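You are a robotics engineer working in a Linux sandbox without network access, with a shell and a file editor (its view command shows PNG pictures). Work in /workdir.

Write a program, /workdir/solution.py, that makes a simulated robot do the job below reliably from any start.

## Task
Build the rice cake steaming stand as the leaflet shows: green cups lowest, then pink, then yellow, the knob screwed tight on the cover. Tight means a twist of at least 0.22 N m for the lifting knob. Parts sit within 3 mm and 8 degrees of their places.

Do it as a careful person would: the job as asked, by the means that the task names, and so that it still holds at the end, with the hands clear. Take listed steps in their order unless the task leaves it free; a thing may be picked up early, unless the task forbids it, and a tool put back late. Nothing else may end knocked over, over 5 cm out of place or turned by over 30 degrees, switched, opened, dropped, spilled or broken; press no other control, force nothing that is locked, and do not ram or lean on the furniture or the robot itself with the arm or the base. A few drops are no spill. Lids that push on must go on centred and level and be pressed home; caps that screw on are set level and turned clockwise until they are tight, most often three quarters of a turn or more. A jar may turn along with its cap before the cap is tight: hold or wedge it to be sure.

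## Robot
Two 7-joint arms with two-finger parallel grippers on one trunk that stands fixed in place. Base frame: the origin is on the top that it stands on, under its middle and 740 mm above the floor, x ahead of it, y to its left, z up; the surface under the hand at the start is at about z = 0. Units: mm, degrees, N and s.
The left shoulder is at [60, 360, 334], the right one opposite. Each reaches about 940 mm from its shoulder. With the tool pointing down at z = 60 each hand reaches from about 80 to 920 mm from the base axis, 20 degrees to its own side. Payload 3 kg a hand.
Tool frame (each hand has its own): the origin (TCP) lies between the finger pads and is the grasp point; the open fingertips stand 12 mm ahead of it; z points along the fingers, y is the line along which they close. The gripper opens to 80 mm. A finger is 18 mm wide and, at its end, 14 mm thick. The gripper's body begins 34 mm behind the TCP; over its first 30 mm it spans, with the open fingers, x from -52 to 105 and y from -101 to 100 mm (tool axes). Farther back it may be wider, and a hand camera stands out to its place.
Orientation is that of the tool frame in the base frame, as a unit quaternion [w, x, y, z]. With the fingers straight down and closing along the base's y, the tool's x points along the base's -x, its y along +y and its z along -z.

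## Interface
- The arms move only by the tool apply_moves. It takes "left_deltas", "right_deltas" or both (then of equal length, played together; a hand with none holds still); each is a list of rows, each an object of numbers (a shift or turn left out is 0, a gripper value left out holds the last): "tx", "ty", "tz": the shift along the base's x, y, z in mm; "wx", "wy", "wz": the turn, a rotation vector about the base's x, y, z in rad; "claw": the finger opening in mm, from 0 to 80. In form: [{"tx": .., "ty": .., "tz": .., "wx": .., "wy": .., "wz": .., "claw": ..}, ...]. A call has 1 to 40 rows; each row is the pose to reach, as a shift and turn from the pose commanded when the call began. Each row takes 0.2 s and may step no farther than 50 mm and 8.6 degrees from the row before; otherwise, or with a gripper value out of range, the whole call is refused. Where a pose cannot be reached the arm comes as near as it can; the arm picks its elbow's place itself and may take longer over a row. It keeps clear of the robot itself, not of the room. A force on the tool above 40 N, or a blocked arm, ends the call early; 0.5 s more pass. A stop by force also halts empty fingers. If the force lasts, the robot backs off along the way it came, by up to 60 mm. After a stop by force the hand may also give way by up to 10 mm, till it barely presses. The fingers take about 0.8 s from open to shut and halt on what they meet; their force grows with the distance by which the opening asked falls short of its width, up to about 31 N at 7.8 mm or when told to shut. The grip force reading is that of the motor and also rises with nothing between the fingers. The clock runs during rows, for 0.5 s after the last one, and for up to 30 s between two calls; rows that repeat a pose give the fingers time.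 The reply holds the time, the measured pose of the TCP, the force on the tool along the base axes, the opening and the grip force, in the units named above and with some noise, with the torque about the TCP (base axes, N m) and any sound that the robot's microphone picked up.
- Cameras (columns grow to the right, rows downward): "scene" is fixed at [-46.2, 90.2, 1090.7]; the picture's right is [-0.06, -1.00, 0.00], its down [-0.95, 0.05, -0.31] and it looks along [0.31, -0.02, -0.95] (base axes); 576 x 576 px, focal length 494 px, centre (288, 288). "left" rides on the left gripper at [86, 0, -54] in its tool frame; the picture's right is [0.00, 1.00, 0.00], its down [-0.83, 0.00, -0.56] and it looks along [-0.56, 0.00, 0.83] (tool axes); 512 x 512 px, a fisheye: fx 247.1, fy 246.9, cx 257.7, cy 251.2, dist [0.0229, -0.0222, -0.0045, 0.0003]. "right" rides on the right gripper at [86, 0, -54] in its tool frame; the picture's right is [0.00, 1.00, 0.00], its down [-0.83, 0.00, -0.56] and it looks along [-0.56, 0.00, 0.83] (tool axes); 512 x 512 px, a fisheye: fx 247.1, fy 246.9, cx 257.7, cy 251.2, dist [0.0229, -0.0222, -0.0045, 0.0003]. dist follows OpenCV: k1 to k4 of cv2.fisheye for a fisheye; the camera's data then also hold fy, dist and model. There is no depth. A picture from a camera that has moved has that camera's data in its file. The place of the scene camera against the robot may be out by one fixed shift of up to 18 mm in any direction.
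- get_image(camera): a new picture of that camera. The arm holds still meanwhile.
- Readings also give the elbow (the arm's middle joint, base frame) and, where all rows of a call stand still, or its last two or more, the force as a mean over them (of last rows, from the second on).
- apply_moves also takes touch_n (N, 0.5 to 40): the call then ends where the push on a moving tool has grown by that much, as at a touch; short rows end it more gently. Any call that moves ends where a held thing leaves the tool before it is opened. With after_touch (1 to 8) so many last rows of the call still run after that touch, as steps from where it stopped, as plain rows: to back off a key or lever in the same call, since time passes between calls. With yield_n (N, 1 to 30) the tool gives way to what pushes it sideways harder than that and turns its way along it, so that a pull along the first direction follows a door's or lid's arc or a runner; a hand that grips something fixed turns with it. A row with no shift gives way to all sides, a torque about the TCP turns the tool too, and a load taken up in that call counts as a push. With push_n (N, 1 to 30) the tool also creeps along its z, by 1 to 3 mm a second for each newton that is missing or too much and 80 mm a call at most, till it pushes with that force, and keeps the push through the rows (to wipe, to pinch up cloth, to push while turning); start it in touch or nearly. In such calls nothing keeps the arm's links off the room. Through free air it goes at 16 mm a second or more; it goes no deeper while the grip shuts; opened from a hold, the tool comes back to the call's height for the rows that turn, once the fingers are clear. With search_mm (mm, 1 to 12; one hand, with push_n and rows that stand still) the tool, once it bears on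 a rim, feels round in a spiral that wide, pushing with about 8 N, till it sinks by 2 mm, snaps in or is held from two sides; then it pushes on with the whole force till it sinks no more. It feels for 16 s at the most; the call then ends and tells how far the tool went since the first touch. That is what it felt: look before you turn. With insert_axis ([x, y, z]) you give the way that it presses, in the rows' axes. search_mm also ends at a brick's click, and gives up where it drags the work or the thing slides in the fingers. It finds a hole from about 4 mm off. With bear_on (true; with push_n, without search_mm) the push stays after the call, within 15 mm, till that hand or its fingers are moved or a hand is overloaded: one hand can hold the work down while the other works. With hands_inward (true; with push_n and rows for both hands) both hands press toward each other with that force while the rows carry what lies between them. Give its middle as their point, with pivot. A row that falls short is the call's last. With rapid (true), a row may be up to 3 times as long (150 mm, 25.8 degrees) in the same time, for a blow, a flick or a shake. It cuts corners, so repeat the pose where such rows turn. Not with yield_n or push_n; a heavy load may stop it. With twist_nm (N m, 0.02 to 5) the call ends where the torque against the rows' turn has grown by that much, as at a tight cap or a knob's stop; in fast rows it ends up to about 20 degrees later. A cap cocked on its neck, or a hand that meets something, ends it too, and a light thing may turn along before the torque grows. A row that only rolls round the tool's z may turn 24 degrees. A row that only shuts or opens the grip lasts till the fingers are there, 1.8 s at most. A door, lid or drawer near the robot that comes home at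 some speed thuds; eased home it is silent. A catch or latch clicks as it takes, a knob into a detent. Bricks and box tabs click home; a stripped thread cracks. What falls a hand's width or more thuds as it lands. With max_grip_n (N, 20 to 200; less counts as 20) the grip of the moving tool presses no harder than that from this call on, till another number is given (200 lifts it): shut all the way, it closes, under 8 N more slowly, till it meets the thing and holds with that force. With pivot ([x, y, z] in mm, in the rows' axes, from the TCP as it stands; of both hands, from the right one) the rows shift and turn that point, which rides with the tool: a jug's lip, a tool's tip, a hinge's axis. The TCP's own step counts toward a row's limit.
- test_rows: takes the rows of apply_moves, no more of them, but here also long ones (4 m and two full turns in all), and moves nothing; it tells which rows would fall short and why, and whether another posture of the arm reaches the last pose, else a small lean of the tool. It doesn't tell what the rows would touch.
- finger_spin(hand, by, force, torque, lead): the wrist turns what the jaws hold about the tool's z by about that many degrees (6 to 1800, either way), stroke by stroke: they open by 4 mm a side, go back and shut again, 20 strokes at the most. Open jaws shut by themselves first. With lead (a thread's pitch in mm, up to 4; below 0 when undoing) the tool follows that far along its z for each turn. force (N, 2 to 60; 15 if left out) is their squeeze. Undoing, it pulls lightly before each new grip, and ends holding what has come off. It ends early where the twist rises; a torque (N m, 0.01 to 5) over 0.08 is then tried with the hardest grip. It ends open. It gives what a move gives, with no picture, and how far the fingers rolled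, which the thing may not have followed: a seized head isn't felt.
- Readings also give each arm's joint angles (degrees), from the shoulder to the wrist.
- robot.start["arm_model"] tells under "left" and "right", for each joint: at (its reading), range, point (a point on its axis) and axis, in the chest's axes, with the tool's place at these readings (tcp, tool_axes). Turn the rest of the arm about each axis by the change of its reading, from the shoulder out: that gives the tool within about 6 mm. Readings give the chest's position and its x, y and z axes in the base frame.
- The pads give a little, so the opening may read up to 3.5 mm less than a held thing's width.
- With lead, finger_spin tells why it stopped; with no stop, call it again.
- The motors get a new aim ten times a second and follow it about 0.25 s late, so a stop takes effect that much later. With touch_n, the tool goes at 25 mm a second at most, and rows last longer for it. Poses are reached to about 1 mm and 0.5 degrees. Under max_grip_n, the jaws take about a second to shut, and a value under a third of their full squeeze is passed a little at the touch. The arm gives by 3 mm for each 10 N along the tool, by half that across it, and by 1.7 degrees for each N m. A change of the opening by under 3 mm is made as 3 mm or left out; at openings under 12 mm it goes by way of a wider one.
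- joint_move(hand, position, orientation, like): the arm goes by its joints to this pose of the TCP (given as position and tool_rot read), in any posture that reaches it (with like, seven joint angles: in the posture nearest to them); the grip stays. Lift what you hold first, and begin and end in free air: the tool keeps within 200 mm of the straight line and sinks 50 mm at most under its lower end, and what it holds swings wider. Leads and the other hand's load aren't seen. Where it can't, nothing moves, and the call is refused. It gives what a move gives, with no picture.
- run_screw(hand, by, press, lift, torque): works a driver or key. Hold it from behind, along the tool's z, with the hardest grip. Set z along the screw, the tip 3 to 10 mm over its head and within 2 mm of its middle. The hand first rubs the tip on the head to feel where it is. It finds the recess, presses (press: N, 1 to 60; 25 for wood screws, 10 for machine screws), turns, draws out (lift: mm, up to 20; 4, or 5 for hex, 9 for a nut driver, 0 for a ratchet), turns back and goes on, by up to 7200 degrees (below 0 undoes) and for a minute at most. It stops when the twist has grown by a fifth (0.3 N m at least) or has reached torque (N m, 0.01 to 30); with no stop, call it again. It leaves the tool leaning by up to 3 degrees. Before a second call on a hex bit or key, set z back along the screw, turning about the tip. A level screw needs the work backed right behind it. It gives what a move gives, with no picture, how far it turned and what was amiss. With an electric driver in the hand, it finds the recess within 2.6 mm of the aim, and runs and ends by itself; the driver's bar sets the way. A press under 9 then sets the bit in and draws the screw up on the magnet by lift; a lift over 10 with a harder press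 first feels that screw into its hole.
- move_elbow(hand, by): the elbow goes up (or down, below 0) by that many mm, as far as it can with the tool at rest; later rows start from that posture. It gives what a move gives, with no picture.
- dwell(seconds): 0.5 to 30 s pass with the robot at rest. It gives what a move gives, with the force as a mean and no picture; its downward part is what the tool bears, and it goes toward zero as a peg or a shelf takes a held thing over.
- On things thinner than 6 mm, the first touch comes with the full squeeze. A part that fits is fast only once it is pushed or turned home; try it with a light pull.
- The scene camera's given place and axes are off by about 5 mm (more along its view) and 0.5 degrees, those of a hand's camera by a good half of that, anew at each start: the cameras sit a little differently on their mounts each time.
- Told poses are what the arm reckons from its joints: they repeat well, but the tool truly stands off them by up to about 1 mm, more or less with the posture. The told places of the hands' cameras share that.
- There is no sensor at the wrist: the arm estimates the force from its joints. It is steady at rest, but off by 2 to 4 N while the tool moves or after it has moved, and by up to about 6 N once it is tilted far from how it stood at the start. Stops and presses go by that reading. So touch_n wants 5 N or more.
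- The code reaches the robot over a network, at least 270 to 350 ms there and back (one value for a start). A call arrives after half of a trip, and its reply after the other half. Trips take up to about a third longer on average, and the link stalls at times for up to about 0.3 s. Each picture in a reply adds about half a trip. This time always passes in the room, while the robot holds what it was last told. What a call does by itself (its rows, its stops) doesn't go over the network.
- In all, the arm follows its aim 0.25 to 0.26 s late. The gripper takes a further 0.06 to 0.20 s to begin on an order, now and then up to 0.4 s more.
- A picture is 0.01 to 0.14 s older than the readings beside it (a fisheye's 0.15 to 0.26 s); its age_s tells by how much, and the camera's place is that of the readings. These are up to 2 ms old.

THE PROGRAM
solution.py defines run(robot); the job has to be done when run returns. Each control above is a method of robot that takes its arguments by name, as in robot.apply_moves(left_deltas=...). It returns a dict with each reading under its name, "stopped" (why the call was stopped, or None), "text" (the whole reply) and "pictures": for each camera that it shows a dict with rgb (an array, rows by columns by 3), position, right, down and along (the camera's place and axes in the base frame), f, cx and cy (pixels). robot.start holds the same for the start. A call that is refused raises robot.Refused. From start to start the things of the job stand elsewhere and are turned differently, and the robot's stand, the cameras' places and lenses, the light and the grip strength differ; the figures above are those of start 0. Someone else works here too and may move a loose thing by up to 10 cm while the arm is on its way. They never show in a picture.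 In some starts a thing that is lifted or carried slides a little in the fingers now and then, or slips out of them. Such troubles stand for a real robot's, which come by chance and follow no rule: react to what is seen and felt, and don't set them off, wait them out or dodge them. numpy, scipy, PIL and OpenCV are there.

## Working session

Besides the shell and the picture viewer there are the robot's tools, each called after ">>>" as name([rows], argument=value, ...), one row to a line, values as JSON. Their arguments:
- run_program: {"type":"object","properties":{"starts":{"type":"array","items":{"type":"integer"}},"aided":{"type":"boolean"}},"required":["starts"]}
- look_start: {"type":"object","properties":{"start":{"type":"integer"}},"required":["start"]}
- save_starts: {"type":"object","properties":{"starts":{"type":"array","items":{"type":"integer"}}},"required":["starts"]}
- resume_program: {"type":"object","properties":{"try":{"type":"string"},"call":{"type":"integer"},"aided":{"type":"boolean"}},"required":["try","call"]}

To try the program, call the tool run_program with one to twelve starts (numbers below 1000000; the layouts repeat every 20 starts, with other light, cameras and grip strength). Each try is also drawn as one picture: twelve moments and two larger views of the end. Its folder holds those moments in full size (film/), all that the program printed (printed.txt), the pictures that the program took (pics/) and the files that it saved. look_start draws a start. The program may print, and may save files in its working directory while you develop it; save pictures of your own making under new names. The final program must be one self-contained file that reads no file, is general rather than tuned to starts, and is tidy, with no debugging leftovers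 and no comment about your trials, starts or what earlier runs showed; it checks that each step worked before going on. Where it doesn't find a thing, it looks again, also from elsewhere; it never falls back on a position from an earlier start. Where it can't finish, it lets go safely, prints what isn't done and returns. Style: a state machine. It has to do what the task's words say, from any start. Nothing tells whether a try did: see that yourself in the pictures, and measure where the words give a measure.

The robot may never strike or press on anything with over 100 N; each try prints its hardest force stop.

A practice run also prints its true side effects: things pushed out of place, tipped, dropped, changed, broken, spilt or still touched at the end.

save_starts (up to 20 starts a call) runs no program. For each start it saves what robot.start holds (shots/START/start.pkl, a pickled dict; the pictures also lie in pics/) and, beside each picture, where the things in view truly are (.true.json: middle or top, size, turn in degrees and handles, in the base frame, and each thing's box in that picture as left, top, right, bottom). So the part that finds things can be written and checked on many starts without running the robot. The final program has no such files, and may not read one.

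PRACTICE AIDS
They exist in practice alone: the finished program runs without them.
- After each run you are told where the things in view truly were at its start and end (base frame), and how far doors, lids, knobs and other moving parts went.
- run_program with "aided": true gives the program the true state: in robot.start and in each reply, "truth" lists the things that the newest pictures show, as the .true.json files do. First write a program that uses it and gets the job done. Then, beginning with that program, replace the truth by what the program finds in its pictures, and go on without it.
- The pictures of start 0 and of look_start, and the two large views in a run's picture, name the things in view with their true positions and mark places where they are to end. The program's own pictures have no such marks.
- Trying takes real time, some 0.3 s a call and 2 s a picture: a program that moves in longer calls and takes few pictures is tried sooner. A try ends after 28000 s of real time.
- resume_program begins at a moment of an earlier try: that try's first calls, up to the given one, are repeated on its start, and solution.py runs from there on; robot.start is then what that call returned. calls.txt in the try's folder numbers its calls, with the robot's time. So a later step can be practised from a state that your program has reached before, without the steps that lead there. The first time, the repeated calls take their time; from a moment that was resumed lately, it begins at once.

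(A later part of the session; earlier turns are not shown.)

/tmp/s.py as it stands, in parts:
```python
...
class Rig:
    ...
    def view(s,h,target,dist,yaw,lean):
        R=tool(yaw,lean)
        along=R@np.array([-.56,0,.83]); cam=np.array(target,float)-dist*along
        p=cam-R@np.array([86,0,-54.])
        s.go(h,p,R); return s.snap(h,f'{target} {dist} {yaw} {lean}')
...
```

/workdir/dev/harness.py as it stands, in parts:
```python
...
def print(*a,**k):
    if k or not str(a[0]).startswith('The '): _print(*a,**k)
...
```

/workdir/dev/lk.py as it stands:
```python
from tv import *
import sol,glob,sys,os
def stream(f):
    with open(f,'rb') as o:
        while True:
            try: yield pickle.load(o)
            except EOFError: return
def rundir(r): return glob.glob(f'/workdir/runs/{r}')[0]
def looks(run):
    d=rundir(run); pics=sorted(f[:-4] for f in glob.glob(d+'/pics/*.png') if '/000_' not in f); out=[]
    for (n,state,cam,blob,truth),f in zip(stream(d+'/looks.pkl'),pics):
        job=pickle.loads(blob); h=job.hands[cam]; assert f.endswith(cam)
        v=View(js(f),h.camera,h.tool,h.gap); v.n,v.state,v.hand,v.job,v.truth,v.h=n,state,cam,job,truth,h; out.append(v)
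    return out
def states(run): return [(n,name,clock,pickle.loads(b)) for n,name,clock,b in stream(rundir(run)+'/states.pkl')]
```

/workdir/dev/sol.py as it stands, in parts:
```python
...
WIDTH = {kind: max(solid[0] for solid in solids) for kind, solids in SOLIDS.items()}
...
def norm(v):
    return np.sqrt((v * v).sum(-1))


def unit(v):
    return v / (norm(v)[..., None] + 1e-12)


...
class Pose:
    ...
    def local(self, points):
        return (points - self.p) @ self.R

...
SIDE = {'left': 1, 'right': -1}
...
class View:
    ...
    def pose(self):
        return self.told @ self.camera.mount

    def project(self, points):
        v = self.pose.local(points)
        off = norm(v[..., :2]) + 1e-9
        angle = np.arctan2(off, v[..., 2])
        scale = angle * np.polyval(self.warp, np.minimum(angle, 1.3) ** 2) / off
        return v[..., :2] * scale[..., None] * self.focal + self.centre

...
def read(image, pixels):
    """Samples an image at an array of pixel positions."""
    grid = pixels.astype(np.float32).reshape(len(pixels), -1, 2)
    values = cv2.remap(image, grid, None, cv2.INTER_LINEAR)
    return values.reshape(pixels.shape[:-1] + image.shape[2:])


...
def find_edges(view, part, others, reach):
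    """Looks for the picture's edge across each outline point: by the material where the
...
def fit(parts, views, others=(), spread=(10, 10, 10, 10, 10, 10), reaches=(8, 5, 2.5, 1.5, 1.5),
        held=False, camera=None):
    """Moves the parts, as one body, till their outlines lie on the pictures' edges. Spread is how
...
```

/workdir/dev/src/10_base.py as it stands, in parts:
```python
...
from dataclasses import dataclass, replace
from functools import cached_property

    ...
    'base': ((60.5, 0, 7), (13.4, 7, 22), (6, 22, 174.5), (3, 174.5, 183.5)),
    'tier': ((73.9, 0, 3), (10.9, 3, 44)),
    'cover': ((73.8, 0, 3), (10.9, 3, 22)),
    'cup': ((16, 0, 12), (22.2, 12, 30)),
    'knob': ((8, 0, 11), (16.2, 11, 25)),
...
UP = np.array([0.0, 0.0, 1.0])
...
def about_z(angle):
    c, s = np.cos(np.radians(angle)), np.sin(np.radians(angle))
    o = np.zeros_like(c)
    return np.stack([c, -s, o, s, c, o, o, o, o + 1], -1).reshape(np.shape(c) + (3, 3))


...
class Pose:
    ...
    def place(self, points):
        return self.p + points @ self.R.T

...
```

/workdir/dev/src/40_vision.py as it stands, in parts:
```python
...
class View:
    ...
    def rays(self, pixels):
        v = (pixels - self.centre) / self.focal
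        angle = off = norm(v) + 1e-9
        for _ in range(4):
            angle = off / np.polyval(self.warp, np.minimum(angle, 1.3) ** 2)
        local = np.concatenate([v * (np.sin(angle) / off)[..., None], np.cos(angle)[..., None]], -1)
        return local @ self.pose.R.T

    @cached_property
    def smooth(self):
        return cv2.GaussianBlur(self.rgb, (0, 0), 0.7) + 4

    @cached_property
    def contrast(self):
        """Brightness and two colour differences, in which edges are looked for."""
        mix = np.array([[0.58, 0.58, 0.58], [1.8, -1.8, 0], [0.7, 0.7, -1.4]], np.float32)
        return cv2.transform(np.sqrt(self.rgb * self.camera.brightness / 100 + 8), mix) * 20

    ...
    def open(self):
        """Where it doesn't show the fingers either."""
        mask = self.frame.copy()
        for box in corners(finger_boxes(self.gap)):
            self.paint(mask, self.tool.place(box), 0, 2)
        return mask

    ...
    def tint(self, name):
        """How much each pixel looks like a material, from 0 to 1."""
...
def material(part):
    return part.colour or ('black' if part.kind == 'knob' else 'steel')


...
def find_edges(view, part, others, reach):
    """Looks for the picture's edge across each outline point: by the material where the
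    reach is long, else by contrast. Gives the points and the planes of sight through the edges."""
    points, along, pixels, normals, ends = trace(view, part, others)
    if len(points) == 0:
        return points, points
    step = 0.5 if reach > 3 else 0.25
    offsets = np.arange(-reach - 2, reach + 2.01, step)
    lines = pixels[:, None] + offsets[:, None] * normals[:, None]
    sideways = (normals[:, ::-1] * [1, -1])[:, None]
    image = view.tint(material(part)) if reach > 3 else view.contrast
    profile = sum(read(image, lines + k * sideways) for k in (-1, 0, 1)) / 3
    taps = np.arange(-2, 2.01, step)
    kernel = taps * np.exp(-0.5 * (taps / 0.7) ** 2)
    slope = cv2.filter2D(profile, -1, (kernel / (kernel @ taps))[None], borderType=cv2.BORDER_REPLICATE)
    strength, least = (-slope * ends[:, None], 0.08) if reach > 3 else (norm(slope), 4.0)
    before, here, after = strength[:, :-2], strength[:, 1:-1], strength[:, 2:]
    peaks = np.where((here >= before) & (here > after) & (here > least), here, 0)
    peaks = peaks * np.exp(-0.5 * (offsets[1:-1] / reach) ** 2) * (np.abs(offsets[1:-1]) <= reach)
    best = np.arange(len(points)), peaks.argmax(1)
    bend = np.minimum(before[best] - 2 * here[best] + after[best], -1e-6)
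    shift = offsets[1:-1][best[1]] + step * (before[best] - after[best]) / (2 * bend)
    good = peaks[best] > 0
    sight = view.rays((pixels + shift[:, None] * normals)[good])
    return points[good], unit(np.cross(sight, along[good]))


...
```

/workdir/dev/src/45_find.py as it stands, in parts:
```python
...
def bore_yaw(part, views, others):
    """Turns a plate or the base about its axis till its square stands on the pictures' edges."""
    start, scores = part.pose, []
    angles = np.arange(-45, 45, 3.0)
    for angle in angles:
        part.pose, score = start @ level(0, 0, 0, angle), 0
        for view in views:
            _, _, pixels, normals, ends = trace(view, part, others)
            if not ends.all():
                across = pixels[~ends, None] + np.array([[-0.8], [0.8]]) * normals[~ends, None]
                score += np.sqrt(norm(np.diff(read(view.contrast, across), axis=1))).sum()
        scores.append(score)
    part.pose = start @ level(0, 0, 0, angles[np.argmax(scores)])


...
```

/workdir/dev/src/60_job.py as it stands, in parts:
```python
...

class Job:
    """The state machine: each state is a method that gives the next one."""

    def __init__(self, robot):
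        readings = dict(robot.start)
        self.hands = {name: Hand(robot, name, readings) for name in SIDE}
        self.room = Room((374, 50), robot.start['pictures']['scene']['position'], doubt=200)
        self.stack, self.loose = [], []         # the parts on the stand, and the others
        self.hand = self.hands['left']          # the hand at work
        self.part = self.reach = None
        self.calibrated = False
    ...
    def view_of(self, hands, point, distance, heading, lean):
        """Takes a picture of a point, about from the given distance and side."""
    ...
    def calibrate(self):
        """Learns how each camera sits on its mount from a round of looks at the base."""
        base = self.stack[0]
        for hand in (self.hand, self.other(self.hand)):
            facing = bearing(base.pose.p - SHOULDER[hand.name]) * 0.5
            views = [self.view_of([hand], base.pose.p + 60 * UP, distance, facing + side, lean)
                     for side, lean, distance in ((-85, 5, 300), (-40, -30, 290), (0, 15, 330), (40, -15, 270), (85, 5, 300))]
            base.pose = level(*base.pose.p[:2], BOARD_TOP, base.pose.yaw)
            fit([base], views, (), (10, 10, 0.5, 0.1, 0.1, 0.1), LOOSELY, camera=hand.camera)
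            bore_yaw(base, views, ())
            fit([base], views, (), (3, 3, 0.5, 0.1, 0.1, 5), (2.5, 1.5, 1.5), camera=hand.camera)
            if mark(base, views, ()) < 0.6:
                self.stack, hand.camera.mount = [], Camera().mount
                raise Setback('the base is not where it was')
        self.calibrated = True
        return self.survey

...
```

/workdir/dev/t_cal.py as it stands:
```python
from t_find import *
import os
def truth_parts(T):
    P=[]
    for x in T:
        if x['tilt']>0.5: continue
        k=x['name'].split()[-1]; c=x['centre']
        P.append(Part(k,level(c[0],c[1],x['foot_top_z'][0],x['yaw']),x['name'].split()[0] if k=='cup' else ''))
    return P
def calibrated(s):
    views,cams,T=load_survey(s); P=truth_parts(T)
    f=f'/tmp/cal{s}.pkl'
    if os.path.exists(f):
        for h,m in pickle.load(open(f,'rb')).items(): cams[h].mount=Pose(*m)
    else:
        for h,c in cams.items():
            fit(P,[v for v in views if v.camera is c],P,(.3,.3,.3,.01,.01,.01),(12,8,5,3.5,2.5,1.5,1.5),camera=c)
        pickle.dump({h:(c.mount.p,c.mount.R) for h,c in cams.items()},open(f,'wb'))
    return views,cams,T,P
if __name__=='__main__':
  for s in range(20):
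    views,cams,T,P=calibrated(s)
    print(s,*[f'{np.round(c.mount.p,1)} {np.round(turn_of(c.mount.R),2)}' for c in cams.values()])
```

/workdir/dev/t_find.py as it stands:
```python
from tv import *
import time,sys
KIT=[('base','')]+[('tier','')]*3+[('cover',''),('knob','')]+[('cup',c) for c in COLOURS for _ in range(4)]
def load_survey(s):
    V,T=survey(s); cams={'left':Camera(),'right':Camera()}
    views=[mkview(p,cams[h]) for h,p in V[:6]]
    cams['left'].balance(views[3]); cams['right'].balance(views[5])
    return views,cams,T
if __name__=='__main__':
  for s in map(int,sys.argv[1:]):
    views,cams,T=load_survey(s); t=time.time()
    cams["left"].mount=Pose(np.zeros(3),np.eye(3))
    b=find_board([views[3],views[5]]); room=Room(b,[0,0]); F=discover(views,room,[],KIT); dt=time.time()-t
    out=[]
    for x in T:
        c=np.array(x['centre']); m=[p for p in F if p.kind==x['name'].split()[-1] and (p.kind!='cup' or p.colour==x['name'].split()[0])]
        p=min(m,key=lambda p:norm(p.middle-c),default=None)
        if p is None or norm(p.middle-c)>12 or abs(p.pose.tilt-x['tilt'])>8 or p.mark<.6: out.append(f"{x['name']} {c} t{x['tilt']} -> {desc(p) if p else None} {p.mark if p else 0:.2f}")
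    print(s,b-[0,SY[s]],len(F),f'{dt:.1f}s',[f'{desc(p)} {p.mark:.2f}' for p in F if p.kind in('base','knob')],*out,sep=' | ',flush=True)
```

View /tmp/a.png

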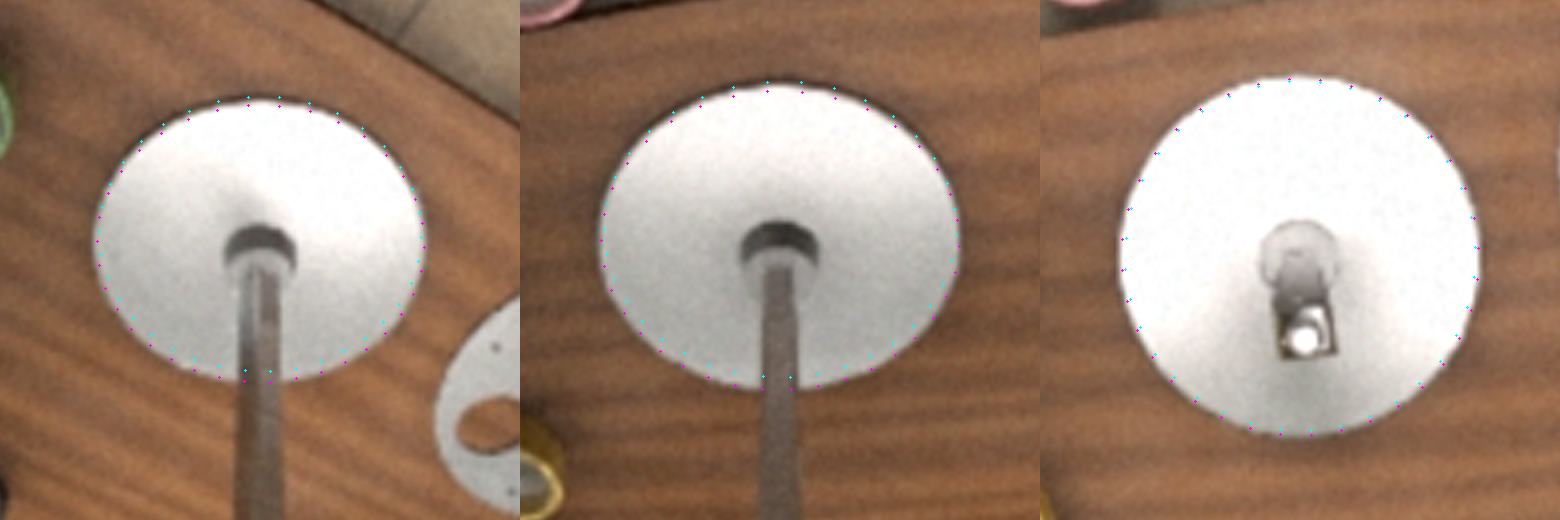

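```bash
cd /workdir/dev; cat > t_cal3.py <<'EOF'
from lk import *
from t_cal import truth_parts
R={r:looks(r) for r in ['010_start0','010_start2','010_start19']}
for g in (.5,1,2):
  out=[];dd=[];cup=[]
  for run,L in R.items():
    T={}
    for v in L:
        for x in v.truth: T[(x['name'],tuple(x['centre']))]=x
        mix = np.array([[0.58, 0.58, 0.58], [1.8, -1.8, 0], [0.7, 0.7, -1.4]], np.float32)
        v.contrast=cv2.transform(((v.rgb+8)/120)**g*110/g,mix)*2
    for h in SIDE:
        V=[v for v in L if v.hand==h]; cam=V[-1].camera
        for v in V: v.camera=cam
        base=V[-1].job.stack[0]
        P=truth_parts(T.values())
        fit(P,V,P+[base],(3,3,3,.1,.1,.1),(3.5,2.5,1.5,1.5,1.5),camera=cam); m=cam.mount
        fit([base],V,P,(3,3,.3,.1,.1,5),(3.5,2.5,1.5,1.5))
        for v in V[1:6]:
          for part in [base]+P:
            pts,pl=find_edges(v,part,P+[base],2.5)
            if len(pts)<20: continue
            e=(pl*(pts-v.pose.p)).sum(1); loc=part.pose.local(pts); k=(norm(loc[:,:2])>WIDTH[part.kind]-1)
            o=unit(loc*[1,1,0])@part.pose.R.T; dr=-e*np.sign((pl*o).sum(1))*247/norm(pts-v.pose.p); ins=read(v.rgb,v.project(pts-3*o))[:,1]
            (dd if part.kind=='base' else cup if part.kind=='cup' else out).append(np.c_[ins,dr][k])
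        fit([base],V[1:6],(),(3,3,.5,.1,.1,5),(3.5,2.5,1.5,1.5),camera=cam); print(np.round(cam.mount.p-m.p,1),end=' '); cam.mount=m
  print()
  for nm,d in(('base',dd),('tier',out),('cup',cup)):
    d=np.concatenate(d); print(g,nm,[(lo,int(k.sum()),round(float(np.median(d[k,1])),2)) for lo in(0,100,150,180,210,240,250) for k in [(d[:,0]>=lo)&(d[:,0]<{0:100,100:150,150:180,180:210,210:240,240:250,250:999}[lo])] if k.sum()>10])
EOF
python3 t_cal3.py
```

```text
[ 0.2 -0.3  2.9] [-0.6 -0.6  3.1] [-1.5  0.8  3.8] [-1.  -2.2  2.9] [-0.5 -1.8  2.8] [-0.4  0.1  2.7] 
0.5 base [(0, 24, 0.02), (100, 132, 0.17), (150, 515, 0.24), (180, 400, 0.21), (210, 416, 0.36), (240, 241, 0.55), (250, 376, 0.7)]
0.5 tier [(0, 120, -0.06), (100, 3190, 0.04), (150, 1020, 0.16), (180, 264, 0.23), (210, 141, 0.32), (240, 46, 0.32), (250, 149, 0.33)]
0.5 cup [(0, 5487, -0.01), (100, 7034, -0.14), (150, 2370, -0.21), (180, 348, -0.25), (210, 12, -0.17)]
[ 0.2 -0.7  2. ] [-0.4  0.4  1.8] [-1.6  0.4  2.5] [-0.8 -2.1  1.9] [-0.4 -2.1  1.9] [-0.2 -0.1  1.7] 
1 base [(0, 21, 0.02), (100, 127, 0.09), (150, 520, 0.1), (180, 397, 0.08), (210, 426, 0.2), (240, 234, 0.39), (250, 375, 0.53)]
1 tier [(0, 122, -0.11), (100, 3188, -0.01), (150, 1023, 0.07), (180, 264, 0.13), (210, 141, 0.19), (240, 46, 0.2), (250, 149, 0.22)]
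1 cup [(0, 5396, -0.03), (100, 7046, -0.17), (150, 2351, -0.24), (180, 353, -0.28), (210, 12, -0.17)]
[ 0.3 -0.8  0.3] [-0.1  0.2  0.5] [-1.5  0.5  0.7] [-0.7 -1.7  0.5] [-0.3 -1.1  0.2] [-0.2 -0.2  0.3] 
2 base [(0, 22, -0.15), (100, 127, -0.01), (150, 510, -0.02), (180, 399, -0.09), (210, 431, -0.04), (240, 237, 0.11), (250, 374, 0.25)]
2 tier [(0, 122, -0.12), (100, 3189, -0.11), (150, 1021, -0.06), (180, 263, -0.03), (210, 142, -0.03), (240, 46, -0.02), (250, 149, 0.03)]
2 cup [(0, 5227, -0.1), (100, 7047, -0.22), (150, 2355, -0.31), (180, 345, -0.33), (210, 11, -0.17)]
```

```bash
cd /workdir/dev; python3 - <<'EOF'
import re
def sub(f,a,b):
    s=open(f).read(); assert s.count(a)==1,(f,a,s.count(a)); open(f,'w').write(s.replace(a,b))
open('ed.py','w').write('''def sub(f,a,b):
    f='/workdir/dev/src/'+f if not f.startswith('/') else f
    s=open(f).read(); assert s.count(a)==1,(f,a,s.count(a)); open(f,'w').write(s.replace(a,b))
def between(f,a,b,new):
    f='/workdir/dev/src/'+f
    s=open(f).read(); i=s.index(a); j=s.index(b,i) if b else len(s); open(f,'w').write(s[:i]+new+s[j:])
''')
from ed import *
between('40_vision.py','    def contrast(self):','    @cached_property\n    def frame','''    def light(self):
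        """Brightness and two colour differences, in linear light, where blur leaves edges in place."""
        mix = np.array([[0.58, 0.58, 0.58], [1.8, -1.8, 0], [0.7, 0.7, -1.4]], np.float32)
        return cv2.transform((self.rgb + 8) ** 2, mix)

    def contrast(self, lines):
        """The light along lines of pixels, scaled so that steps count in the shade as well."""
        profile = read(self.light, lines)
        return 7.5 * profile / (profile[..., :1].mean(1, keepdims=True) + 1) ** 0.75

''')
sub('40_vision.py','''    image = view.tint(material(part)) if reach > 3 else view.contrast
    profile = sum(read(image, lines + k * sideways) for k in (-1, 0, 1)) / 3
''','''    sample = partial(read, view.tint(material(part))) if reach > 3 else view.contrast
    profile = sum(sample(lines + k * sideways) for k in (-1, 0, 1)) / 3
''')
sub('10_base.py','import cached_property','import cached_property, partial')
sub('45_find.py','np.diff(read(view.contrast, across), axis=1)','np.diff(view.contrast(across), axis=1)')
sub('10_base.py','(22.2, 12, 30)','(22.0, 12, 30)')
sub('10_base.py','(73.9, 0, 3)','(73.8, 0, 3)')
sub('60_job.py','''            views = [self.view_of([hand], base.pose.p + 60 * UP, distance, facing + side, lean)
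                     for side, lean, distance in ((-85, 5, 300), (-40, -30, 290), (0, 15, 330), (40, -15, 270), (85, 5, 300))]
''','''            views = [self.view_of([hand], base.pose.p + about_z(facing + side) @ aim, distance, facing + side, lean)
                     for side, lean, distance, aim in CALIBRATION]
''')
sub('60_job.py','''

class Job:''','''CALIBRATION = (                 # looks at the base: from which side, lean, distance and aim from its foot
    (-85, 5, 280, (0, 90, 60)), (-40, -30, 270, (0, -70, 60)), (0, 10, 340, (110, 0, 60)),
    (40, -15, 260, (0, 70, 60)), (85, 5, 280, (0, -90, 60)))


class Job:''')
EOF
python3 build.py x harness.py; python3 t_cal2.py | grep -v "dr far" | head -16; time python3 t_find2.py 0 3 2>&1 | tail
```

```text
010_start0 left cal [2.2 1.3 5.2] [-0.14  0.07  0.18]
   all views [2.3 2.4 2.3] [-0.    0.03  0.18] base [303.7 101.1  14. ] tilt 0.1 yaw 0.7
   truth     [2.  2.9 2.6] [-0.07 -0.    0.1 ]
   truth free [1.8 1.8 2.2] [-0.08  0.09  0.16] [-1.1  0.8  0.3]
      base base [303.5 100.9  13.6] tilt 0.1 yaw 0.4
010_start0 right cal [ 1.2  1.1 15.5] [ 0.34 -0.08 -0.08]
   all views [ 1.  -0.2 13. ] [ 0.08 -0.03 -0.19] base [304.9 101.2  14.2] tilt 0.1 yaw -0.4
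   truth     [ 1.5 -0.8 12.3] [ 0.05 -0.28 -0.08]
   truth free [ 1.6 -0.4 12.8] [ 0.08 -0.17 -0.14] [-0.4  1.2 -0.5]
      base base [305.  101.2  13.7] tilt 0.1 yaw -1.4
010_start2 left cal [-0.7 -0.5  7.4] [0.27 0.3  0.07]
   all views [ 0.5 -0.4  3.4] [0.24 0.08 0.21] base [305.4 -49.7  14.3] tilt 0.1 yaw 2.1
   truth     [ 0.1 -1.6  3.6] [0.1  0.08 0.22]
   truth free [ 0.7 -1.5  3.4] [0.07 0.01 0.17] [ 0.1  0.  -0.2]
      base base [305.3 -49.8  14.2] tilt 0.1 yaw 0.6
010_start2 right cal [ 1.   0.1 -0.8] [-0.19  0.34 -0.28]
Traceback (most recent call last):
  File "/workdir/dev/t_find2.py", line 9, in <module>
    if p is None or norm(p.middle-c)>4 or abs(p.pose.tilt-x['tilt'])>6 or p.mark<.65: out.append(f"{x['name']} {c} t{x['tilt']} -> {np.round(p.middle-c,1) if p else None} t{p.pose.tilt:.0f} {p.mark if p else 0:.2f}")
                                                                          ^^^^^^
AttributeError: 'Part' object has no attribute 'mark'
real	0m5.904s
user	0m5.690s
sys	0m0.145s
```

>>> run_program(starts=[0,2,19], aided=true)

```text
start 0: the program ran to its end; ended at 1187 s after 656 calls; force stops 0; side effects: none; picture: runs/011_start0/film.png
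truly, at the start (base frame, mm): steaming tier middle [237.0, 472.0, 36.0], turned 118.0 degrees; green cake cup middle [378.0, -92.0, 29.0], turned -105.0 degrees; green cake cup middle [300.0, -92.0, 29.0], turned -91.0 degrees; green cake cup middle [373.0, -264.0, 29.0], turned -146.0 degrees; green cake cup middle [300.0, -22.0, 29.0], turned -12.0 degrees; steaming tier middle [514.0, 481.0, 36.0], turned 32.0 degrees; pink cake cup middle [455.0, -35.0, 29.0], turned -90.0 degrees; pink cake cup middle [187.0, 44.0, 15.0], turned -175.0 degrees; pink cake cup middle [474.0, -97.0, 29.0], turned 84.0 degrees; pink cake cup middle [459.0, -344.0, 15.0], turned 64.0 degrees; steaming tier middle [295.0, 268.0, 36.0], turned -90.0 degrees; yellow cake cup middle [222.0, -109.0, 29.0], turned 70.0 degrees; yellow cake cup middle [465.0, -223.0, 29.0], turned -60.0 degrees; yellow cake cup middle [381.0, -20.0, 29.0], turned 43.0 degrees; yellow cake cup middle [370.0, -191.0, 29.0], turned -90.0 degrees; drip cover middle [552.0, 220.0, 23.0], turned -30.0 degrees
truly, at the end (base frame, mm): steaming tier middle [304.0, 101.0, 102.0], turned -92.0 degrees; green cake cup middle [335.0, 136.0, 42.0], turned -17.0 degrees; green cake cup middle [272.0, 65.0, 42.0], turned 161.0 degrees; green cake cup middle [268.0, 133.0, 42.0], turned 41.0 degrees; green cake cup middle [340.0, 70.0, 42.0], turned 18.0 degrees; steaming tier middle [305.0, 101.0, 146.0], turned 2.0 degrees; pink cake cup middle [339.0, 134.0, 86.0], turned 6.0 degrees; pink cake cup middle [268.0, 68.0, 86.0], turned 66.0 degrees; pink cake cup middle [271.0, 135.0, 86.0], turned -55.0 degrees; steaming tier middle [304.0, 101.0, 58.0], turned -176.0 degrees; yellow cake cup middle [271.0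, 67.0, 130.0], turned -95.0 degrees; yellow cake cup middle [338.0, 137.0, 130.0], turned 42.0 degrees; yellow cake cup middle [340.0, 69.0, 130.0], turned 90.0 degrees; yellow cake cup middle [409.0, -89.0, 29.0], turned -95.0 degrees; drip cover middle [552.0, 220.0, 22.0], turned -30.0 degrees; lifting knob middle [475.0, 52.0, 28.0], turned -32.0 degrees
Setback: joint_move was refused: it found no way there; nothing moved.
Setback: the cup did not go into its seat.
Setback: something slipped out of the right hand.
Setback: the cup did not go into its seat.
Setback: the cup did not go into its seat.
Setback: the cup did not go into its seat.
Setback: the cup did not go into its seat.
Setback: the cup did not go into its seat.
Setback: the cup did not go into its seat.
Setback: the cup did not go into its seat.
Setback: something slipped out of the right hand.
Setback: something slipped out of the right hand.
Not done: yellow cup, cover, knob
calls 656 clock 1186.6 real 1456 cpu 106 step 15

start 2: the program ran to its end; ended at 684 s after 335 calls; force stops 0; side effects: none; picture: runs/011_start2/film.png
truly, at the start (base frame, mm): steaming tier middle [243.0, 320.0, 36.0], turned 79.0 degrees; green cake cup middle [391.0, -211.0, 29.0], turned 97.0 degrees; green cake cup middle [191.0, -107.0, 15.0], turned -162.0 degrees; green cake cup middle [459.0, -487.0, 16.0], turned 7.0 degrees; green cake cup middle [209.0, -480.0, 16.0], turned -69.0 degrees; steaming tier middle [533.0, 352.0, 36.0], turned 127.0 degrees; pink cake cup middle [510.0, -292.0, 29.0], turned 11.0 degrees; pink cake cup middle [266.0, -194.0, 29.0], turned 144.0 degrees; pink cake cup middle [362.0, -446.0, 29.0], turned 51.0 degrees; pink cake cup middle [454.0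, -119.0, 29.0], turned -163.0 degrees; steaming tier middle [295.0, 118.0, 36.0], turned -90.0 degrees; yellow cake cup middle [293.0, -278.0, 29.0], turned -147.0 degrees; yellow cake cup middle [460.0, -395.0, 29.0], turned -75.0 degrees; yellow cake cup middle [442.0, -327.0, 29.0], turned -66.0 degrees; yellow cake cup middle [341.0, -355.0, 29.0], turned -159.0 degrees; drip cover middle [504.0, 116.0, 25.0], turned 89.0 degrees
truly, at the end (base frame, mm): steaming tier middle [243.0, 320.0, 36.0], turned 79.0 degrees; green cake cup middle [343.0, -21.0, 42.0], turned 155.0 degrees; green cake cup middle [334.0, -89.0, 42.0], turned 165.0 degrees; green cake cup middle [276.0, -12.0, 42.0], turned -124.0 degrees; green cake cup middle [267.0, -80.0, 42.0], turned -100.0 degrees; steaming tier middle [533.0, 352.0, 36.0], turned 126.0 degrees; pink cake cup middle [510.0, -292.0, 29.0], turned 11.0 degrees; pink cake cup middle [266.0, -194.0, 29.0], turned 144.0 degrees; pink cake cup middle [362.0, -446.0, 29.0], turned 51.0 degrees; pink cake cup middle [454.0, -119.0, 29.0], turned -163.0 degrees; steaming tier middle [305.0, -50.0, 58.0], turned -97.0 degrees; yellow cake cup middle [293.0, -278.0, 29.0], turned -147.0 degrees; yellow cake cup middle [460.0, -395.0, 29.0], turned -75.0 degrees; yellow cake cup middle [442.0, -327.0, 29.0], turned -67.0 degrees; yellow cake cup middle [341.0, -355.0, 29.0], turned -159.0 degrees; drip cover middle [504.0, 116.0, 25.0], turned 89.0 degrees
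Setback: joint_move was refused: it found no way there; nothing moved.
Setback: the right arm finds no clear way.
Setback: the right arm finds no clear way.
Setback: the right arm finds no clear way.
Setback: joint_move was refused: it found no way there; nothing moved.
Setback: joint_move was refused: it found no way there; nothing moved.
Setback: joint_move was refused: it found no way there; nothing moved.
Setback: joint_move was refused: it found no way there; nothing moved.
Setback: joint_move was refused: it found no way there; nothing moved.
Setback: joint_move was refused: it found no way there; nothing moved.
Setback: joint_move was refused: it found no way there; nothing moved.
Setback: joint_move was refused: it found no way there; nothing moved.
Setback: joint_move was refused: it found no way there; nothing moved.
Setback: joint_move was refused: it found no way there; nothing moved.
Not done: tier, pink cup, pink cup, pink cup, pink cup, tier, yellow cup, yellow cup, yellow cup, yellow cup, cover, knob
calls 335 clock 683.7 real 664 cpu 103 step 6

start 19: the program ran to its end; ended at 1079 s after 570 calls; force stops 0; side effects: ss yellow0 is still touched; picture: runs/011_start19/film.png
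truly, at the start (base frame, mm): steaming tier middle [255.0, 378.0, 35.0], turned -122.0 degrees; green cake cup middle [433.0, -127.0, 29.0], turned -173.0 degrees; green cake cup middle [231.0, -178.0, 29.0], turned -15.0 degrees; green cake cup middle [497.0, -356.0, 29.0], turned 75.0 degrees; green cake cup middle [285.0, -419.0, 29.0], turned -90.0 degrees; steaming tier middle [507.0, 328.0, 36.0], turned -152.0 degrees; pink cake cup middle [400.0, -191.0, 29.0], turned 173.0 degrees; pink cake cup middle [200.0, -467.0, 16.0], turned 179.0 degrees; pink cake cup middle [425.0, -493.0, 15.0], turned 146.0 degrees; pink cake cup middle [361.0, -270.0, 29.0], turned 129.0 degrees; steaming tier middle [205.0, 158.0, 35.0], turned -108.0 degrees; yellow cake cup middle [248.0, -351.0, 29.0], turned -131.0 degrees; yellow cake cup middle [455.0, -419.0, 29.0], turned -90.0 degrees; yellow cake cup middle [357.0, -413.0, 29.0], turned 58.0 degrees; yellow cake cup middle [432.0, -324.0, 29.0], turned 17.0 degrees; drip cover middle [514.0, 101.0, 25.0], turned 89.0 degrees
truly, at the end (base frame, mm): steaming tier middle [305.0, -50.0, 102.0], turned 179.0 degrees; green cake cup middle [340.0, -84.0, 42.0], turned -148.0 degrees; green cake cup middle [338.0, -16.0, 42.0], turned 26.0 degrees; green cake cup middle [271.0, -84.0, 42.0], turned 100.0 degrees; green cake cup middle [272.0, -17.0, 42.0], turned 60.0 degrees; steaming tier middle [305.0, -49.0, 146.0], turned 179.0 degrees; pink cake cup middle [338.0, -84.0, 86.0], turned 167.0 degrees; pink cake cup middle [269.0, -83.0, 86.0], turned 134.0 degrees; pink cake cup middle [271.0, -15.0, 86.0], turned 30.0 degrees; pink cake cup middle [339.0, -16.0, 86.0], turned 142.0 degrees; steaming tier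 middle [305.0, -50.0, 58.0], turned -89.0 degrees; yellow cake cup middle [342.0, -14.0, 139.0], turned -19.0 degrees; yellow cake cup middle [455.0, -419.0, 29.0], turned -90.0 degrees; yellow cake cup middle [357.0, -413.0, 29.0], turned 58.0 degrees; yellow cake cup middle [340.0, -85.0, 130.0], turned 11.0 degrees; drip cover middle [514.0, 101.0, 25.0], turned 89.0 degrees
Setback: joint_move was refused: it found no way there; nothing moved.
Setback: joint_move was refused: it found no way there; nothing moved.
Setback: joint_move was refused: it found no way there; nothing moved.
Setback: joint_move was refused: it found no way there; nothing moved.
Setback: joint_move was refused: it found no way there; nothing moved.
Setback: the cup did not go into its seat.
Setback: joint_move was refused: it found no way there; nothing moved.
Setback: joint_move was refused: it found no way there; nothing moved.
Setback: joint_move was refused: it found no way there; nothing moved.
Setback: joint_move was refused: it found no way there; nothing moved.
Setback: joint_move was refused: it found no way there; nothing moved.
Setback: joint_move was refused: it found no way there; nothing moved.
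Setback: joint_move was refused: it found no way there; nothing moved.
Setback: joint_move was refused: it found no way there; nothing moved.
Setback: joint_move was refused: it found no way there; nothing moved.
Setback: joint_move was refused: it found no way there; nothing moved.
Setback: the cup did not go into its seat.
Setback: joint_move was refused: it found no way there; nothing moved.
Setback: joint_move was refused: it found no way there; nothing moved.
Setback: joint_move was refused: it found no way there; nothing moved.
Setback: joint_move was refused: it found no way there; nothing moved.
Setback: joint_move was refused: it found no way there; nothing moved.
Setback: joint_move was refused: it found no way there; nothing moved.
Setback: the cup did not go into its seat.
Setback: the cup did not go into its seat.
Setback: the cup did not go into its seat.
Setback: the cup did not go into its seat.
Not done: yellow cup, yellow cup, yellow cup, cover, knob
calls 570 clock 1078.9 real 1117 cpu 129 step 13
```

```bash
cd /workdir/dev; cat > lg <<'EOF'
#!/bin/bash
# lg run from to
sed -E 's/np.float64\(([^)]*)\)/\1/g; s/, /,/g' /workdir/runs/$1/log.txt | sed -n "${2:-1},${3:-\$}p" | cut -c1-${W:-210}
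EOF
chmod +x lg; ./lg 011_start0 | grep -n "^---\|^!!!" | sed 's/--- //; s/ step /s/' | tr '\n' ' ' | cut -c1-6000; echo; ./lg 011_start0 62 125
```

```text
1:clear @0s0 6:orient @4s0 12:calibrate @9s1 45:survey @37s1 60:choose @48s1 62:approach @49s1 70:grasp @54s1 74:carry @57s1 84:thread @63s1 89:release @67s1 95:choose @70s2 98:approach @72s2 105:grasp @76s2 109:carry @79s2 115:seat @81s2 118:release @83s2 124:choose @86s3 125:approach @86s3 131:grasp @89s3 135:carry @92s3 144:seat @97s3 147:release @99s3 153:choose @102s4 154:approach @102s4 162:grasp @107s4 166:carry @110s4 174:seat @114s4 177:release @116s4 183:choose @119s5 184:approach @119s5 192:grasp @124s5 196:carry @127s5 200:!!! setback joint_move was refused: it found no way there; nothing moved 203:recover @130s5 204:carry @130s5 212:seat @134s5 215:release @136s5 221:choose @139s6 226:approach @143s6 234:grasp @148s6 238:carry @151s6 248:thread @157s6 253:release @161s6 259:choose @164s7 260:approach @164s7 269:grasp @169s7 273:carry @172s7 282:seat @177s7 285:release @179s7 291:choose @182s8 295:approach @185s8 303:grasp @190s8 307:carry @193s8 315:seat @197s8 318:release @199s8 324:choose @202s9 325:approach @202s9 332:grasp @206s9 336:carry @209s9 345:seat @214s9 348:release @216s9 354:choose @219s10 355:approach @219s10 364:grasp @225s10 368:carry @228s10 378:seat @234s10 381:!!! setback the cup did not go into its seat 382:recover @236s10 384:carry @237s10 390:seat @239s10 393:release @241s10 399:choose @244s11 404:approach @248s11 410:grasp @251s11 414:carry @254s11 421:thread @257s11 426:release @261s11 432:choose @264s12 435:approach @266s12 441:grasp @269s12 445:carry @272s12 452:seat @275s12 455:release @277s12 461:choose @280s13 462:approach @280s13 469:grasp @284s13 473:carry @287s13 484:seat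 @294s13 487:release @296s13 493:choose @299s14 494:approach @299s14 504:grasp @306s14 508:carry @309s14 510:!!! setback something slipped out of the right hand 512:recover @310s14 514:survey @311s14 531:choose @322s14 533:approach @323s14 540:grasp @327s14 544:carry @330s14 552:seat @334s14 555:!!! setback the cup did not go into its seat 556:recover @336s14 558:carry @337s14 564:seat @339s14 567:!!! setback the cup did not go into its seat 568:recover @341s14 570:carry @342s14 576:seat @344s14 579:!!! setback the cup did not go into its seat 580:recover @346s14 582:carry @347s14 588:seat @349s14 591:!!! setback the cup did not go into its seat 592:recover @351s14 594:carry @352s14 600:seat @354s14 603:!!! setback the cup did not go into its seat 604:recover @356s14 606:carry @357s14 612:seat @359s14 615:!!! setback the cup did not go into its seat 616:recover @361s14 618:carry @362s14 624:seat @364s14 627:!!! setback the cup did not go into its seat 628:recover @366s14 630:carry @367s14 636:seat @369s14 639:release @371s14 645:choose @374s15 646:inspect @374s15 655:choose @381s15 656:approach @381s15 662:grasp @384s15 666:carry @387s15 668:put_aside @387s15 675:choose @392s15 676:inspect @392s15 683:choose @397s15 684:approach @397s15 690:grasp @400s15 694:!!! setback something slipped out of the right hand 695:recover @403s15 697:survey @404s15 711:choose @413s15 712:inspect @413s15 721:choose @420s15 722:approach @420s15 728:grasp @423s15 732:carry @426s15 734:put_aside @426s15 741:choose @431s15 742:inspect @431s15 749:choose @436s15 750:approach @436s15 756:grasp @439s15 760:carry @442s15 762:put_aside @442s15 769:choose @447s15 770:inspect @447s15 777:choose @452s15 778:approach @452s15 784:grasp @455s15 788:carry @458s15 790:put_aside @458s15 798:choose @464s15 799:inspect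 @464s15 806:choose @469s15 807:approach @469s15 813:grasp @472s15 817:carry @475s15 819:put_aside @475s15 827:choose @481s15 828:inspect @481s15 835:choose @486s15 836:approach @486s15 842:grasp @489s15 846:carry @492s15 848:put_aside @492s15 856:choose @498s15 857:inspect @498s15 864:choose @503s15 865:approach @503s15 871:grasp @506s15 875:carry @509s15 877:put_aside @509s15 884:choose @514s15 885:inspect @514s15 892:choose @519s15 893:approach @519s15 899:grasp @522s15 903:carry @525s15 905:put_aside @525s15 912:choose @530s15 913:inspect @530s15 920:choose @535s15 921:approach @535s15 927:grasp @538s15 931:carry @541s15 933:put_aside @541s15 940:choose @546s15 941:inspect @546s15 948:choose @551s15 949:approach @551s15 955:grasp @554s15 959:carry @557s15 961:put_aside @557s15 969:choose @563s15 970:inspect @563s15 977:choose @568s15 978:approach @568s15 984:grasp @571s15 988:carry @574s15 990:put_aside @574s15 997:choose @579s15 998:inspect @579s15 1005:choose @584s15 1006:approach @584s15 1012:grasp @587s15 1016:carry @590s15 1018:put_aside @590s15 1026:choose @596s15 1027:inspect @596s15 1034:choose @601s15 1035:approach @601s15 1041:grasp @604s15 1045:carry @607s15 1047:put_aside @607s15 1055:choose @613s15 1056:inspect @613s15 1063:choose @618s15 1064:approach @618s15 1070:grasp @621s15 1074:carry @624s15 1076:put_aside @624s15 1083:choose @629s15 1084:inspect @629s15 1091:choose @634s15 1092:approach @634s15 1098:grasp @637s15 1102:carry @640s15 1104:put_aside @640s15 1111:choose @645s15 1112:inspect @645s15 1119:choose @650s15 1120:approach @650s15 1126:grasp @653s15 1130:!!! setback something slipped out of the right hand 1131:give_up @656s15 

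--- approach @49 step 1
50 96s apply l {'claw': 44.0} -> [159.0,726.8,364.1] [-71,-31,-4,144,-2,67,2] g 44.0 F [2.4,-0.3,0.4] T 0.05
51 99s joint l [-59,-17,19,147,50,37,-48] -> [446.2,643.6,297.9] [-59,-17,19,147,50,37,-48] g 44.0 F [0.5,-2.7,1.6] T 0.05
52 101s joint l [-47,-3,41,150,102,6,-98] -> [497.9,470.8,183.9] [-43,-3,37,150,102,6,-98] g 44.0 F [2.7,-0.2,1.6] T 0.2
53 104s joint l [-35,11,64,153,155,-24,-148] -> [293.3,268.6,110.3] [-38,12,69,154,151,-24,-144] g 44.0 F [1.6,2.3,1.4] T 0.19
54 look left
    mark[approach] 0.99 tier [293.8,268.4,14.2] t0.1 y-0.1
    tier [293.8,268.4,14.2] t0.1 y-0.1
--- grasp @54 step 1
55 107s apply l {'tx': 0.49,'ty': -0.13,'tz': -60.13,'wy': 0.01} -> [294.4,268.3,50.1] [-7,19,42,156,128,-16,-115] g 44.0 F [1.4,-0.3,3.5] T -0.12
56 109s apply l {'claw': 0.0} -> [294.4,268.4,50.0] [-8,19,42,156,128,-15,-116] g 21.8 F [1.8,-1.7,2.3] T -0.09
57 111s apply l {'tx': -0.18,'ty': 0.1,'tz': 60.0} -> [294.7,268.7,110.7] [-39,12,68,153,152,-25,-145] g 21.8 F [0.9,-1.1,-1.0] T -0.16
--- carry @57 step 1
58 113s joint l [-72,14,102,153,154,-33,-147] -> [295.1,269.6,155.6] [-72,14,102,153,155,-33,-149] g 21.8 F [1.6,-1.0,-2.7] T -0.15
59 115s joint l [-42,-2,78,153,116,-5,-120] -> [427.1,218.7,153.6] [-40,-2,76,153,117,-5,-122] g 21.8 F [3.2,0.1,-0.3] T -0.07
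60 118s joint l [-11,-19,53,153,78,23,-94] -> [424.5,80.8,236.1] [-9,-18,51,154,77,22,-93] g 21.8 F [1.5,-0.6,-0.5] T -0.2
61 120s joint l [-1,-23,52,151,52,37,-82] -> [344.5,14.4,243.7] [-1,-22,52,151,52,37,-82] g 21.8 F [3.2,0.2,-0.1] T 0.06
62 121s joint l [10,-26,50,150,25,51,-70] -> [272.7,11.5,250.2] [9,-26,50,150,26,51,-71] g 21.8 F [3.0,-1.8,-1.3] T -0.03
63 look left
    mark[sight_load] 0.90 tier [272.6,11.0,214.5] t0.2 y0.3
    mark[sight_stand] 1.00 base [303.8,100.0,14.4] t0.1 y0.6
    load tier [-0.7,0.2,35.7] t179.5 y-16.0 rod base [303.8,100.0,14.4] t0.1 y0.7 top base [303.8,100.0,14.4] t0.1 y0.7
--- thread @63 step 1
64 123s apply l {'tx': 31.23,'ty': 88.83,'tz': -0.67,'wz': 0.01} -> [303.4,100.2,249.2] [9,-34,39,158,26,53,-82] g 21.8 F [1.2,-2.0,-0.1] T -0.03
65 124s apply l {'tx': 0.53,'ty': 0.13,'tz': -11.67} -> [304.8,99.4,237.9] [9,-32,40,159,26,50,-82] g 21.8 F [1.6,-0.5,2.4] T 0.04
66 127s apply l {'tx': -0.87,'ty': 0.93,'tz': -24.37} -> [303.9,100.4,213.3] [8,-29,42,160,26,45,-81] g 21.8 F [2.4,0.0,0.6] T 0.19
67 130s apply l {'tx': 0.03,'ty': -0.07,'tz': -47.44,'wx': -0.01} -> [303.9,100.4,165.4] [6,-19,46,163,25,34,-80] g 21.8 F [2.7,-0.5,1.6] T 0.01
--- release @67 step 1
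68 132s apply l {'claw': 44.0} -> [303.9,100.4,165.4] [6,-19,46,163,25,34,-80] g 43.7 F [0.9,0.3,3.5] T 0.04
69 133s apply l {'tx': 0.03,'ty': -0.07,'tz': 84.13,'wz': 0.01} -> [303.1,100.7,249.6] [10,-34,39,158,26,53,-82] g 43.7 F [1.0,0.3,-0.5] T -0.06
70 look left
    mark[find_placed] 0.61 tier [303.6,100.7,36.1] t0.4 y-0.2
    tier [303.6,100.7,36.4] t0.0 y-0.2
--- choose @70 step 2
71 138s joint l [-30,-33,17,151,12,60,-40] -> [423.3,433.8,318.5] [-29,-33,17,152,11,60,-40] g 43.7 F [1.7,-1.3,1.6] T 0.0
72 140s joint l [-70,-31,-4,145,-2,67,2] -> [157.8,727.2,363.6] [-71,-31,-4,144,-2,67,2] g 43.7 F [2.3,0.1,1.7] T -0.02
--- approach @72 step 2
73 142s apply r {'claw': 56.0} -> [329.2,-628.8,364.3] [-50,-31,4,144,2,67,-2] g 56.0 F [1.5,-0.2,0.2] T 0.02
74 145s joint r [-5,-12,10,149,34,42,-59] -> [493.9,-280.6,240.2] [-6,-12,12,149,34,42,-59] g 56.0 F [-0.2,1.5,0.0] T 0.0
75 147s joint r [40,7,16,153,66,17,-117] -> [299.7,-20.3,101.5] [36,7,20,153,66,17,-117] g 56.0 F [-1.1,0.6,-1.0] T -0.16
76 look right
    mark[approach] 0.74 green cup [300.3,-21.1,13.1] t0.1 y0.0
    green cup [300.3,-21.1,13.1] t0.1 y0.0
--- grasp @76 step 2
77 151s apply r {'tx': 0.67,'ty': -0.82,'tz': -60.86} -> [300.1,-21.3,39.9] [37,20,20,147,83,11,-136] g 56.0 F [0.0,0.0,0.4] T -0.07
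78 153s apply r {'claw': 0.0} -> [300.4,-21.3,41.4] [37,20,20,147,82,11,-136] g 43.4 F [-1.0,0.4,2.8] T -0.12
79 154s apply r {'tx': -0.48,'ty': 0.96,'tz': 60.1} -> [299.7,-20.1,100.4] [38,7,18,153,66,17,-117] g 43.4 F [-0.9,0.8,-1.0] T -0.04
--- carry @79 step 2
80 156s joint r [36,18,18,135,35,29,-114] -> [337.2,66.8,100.3] [36,18,18,135,36,29,-114] g 43.4 F [-0.5,0.7,-0.5] T -0.15
81 look right
    mark[sight_load] 0.82 green cup [337.4,66.9,72.5] t0.7 y25.5
    mark[sight_stand] 0.83 tier [304.8,100.5,35.9] t0.1 y0.1
    load green cup [10.4,-0.2,25.8] t158.8 y-20.4 rod base [305.0,99.7,14.4] t0.1 y0.7 top tier [304.8,100.5,35.9] t0.1 y0.1
--- seat @81 step 2
82 158s apply r {'tx': 1.19,'ty': -0.05,'tz': -23.68,'wx': -0.01,'wy': -0.01,'wz': 0.01} -> [339.0,66.7,77.3] [36,22,17,134,35,26,-115] g 43.4 F [-0.8,0.6,0.2] T 0.07
83 160s apply r {'tx': -0.61,'ty': 0.05,'tz': -23.18} -> [339.2,66.5,54.1] [36,26,18,134,36,23,-116] g 43.4 F [-0.5,0.9,0.6] T -0.11
--- release @83 step 2
84 161s apply r {'claw': 56.0} -> [337.7,66.4,54.1] [36,26,18,134,36,23,-116] g 56.3 F [-0.4,0.7,-0.4] T -0.04
85 163s apply r {'tx': 0.69,'ty': 0.35,'tz': 45.52} -> [338.6,66.6,99.0] [36,19,18,135,34,28,-113] g 56.3 F [-1.3,-0.2,-1.5] T -0.07
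86 look right
    mark[find_placed] 0.89 green cup [337.1,67.3,25.5] t0.9 y26.0
    green cup [337.1,67.3,26.8] t0.0 y26.0
--- choose @86 step 3
--- approach @86 step 3
```

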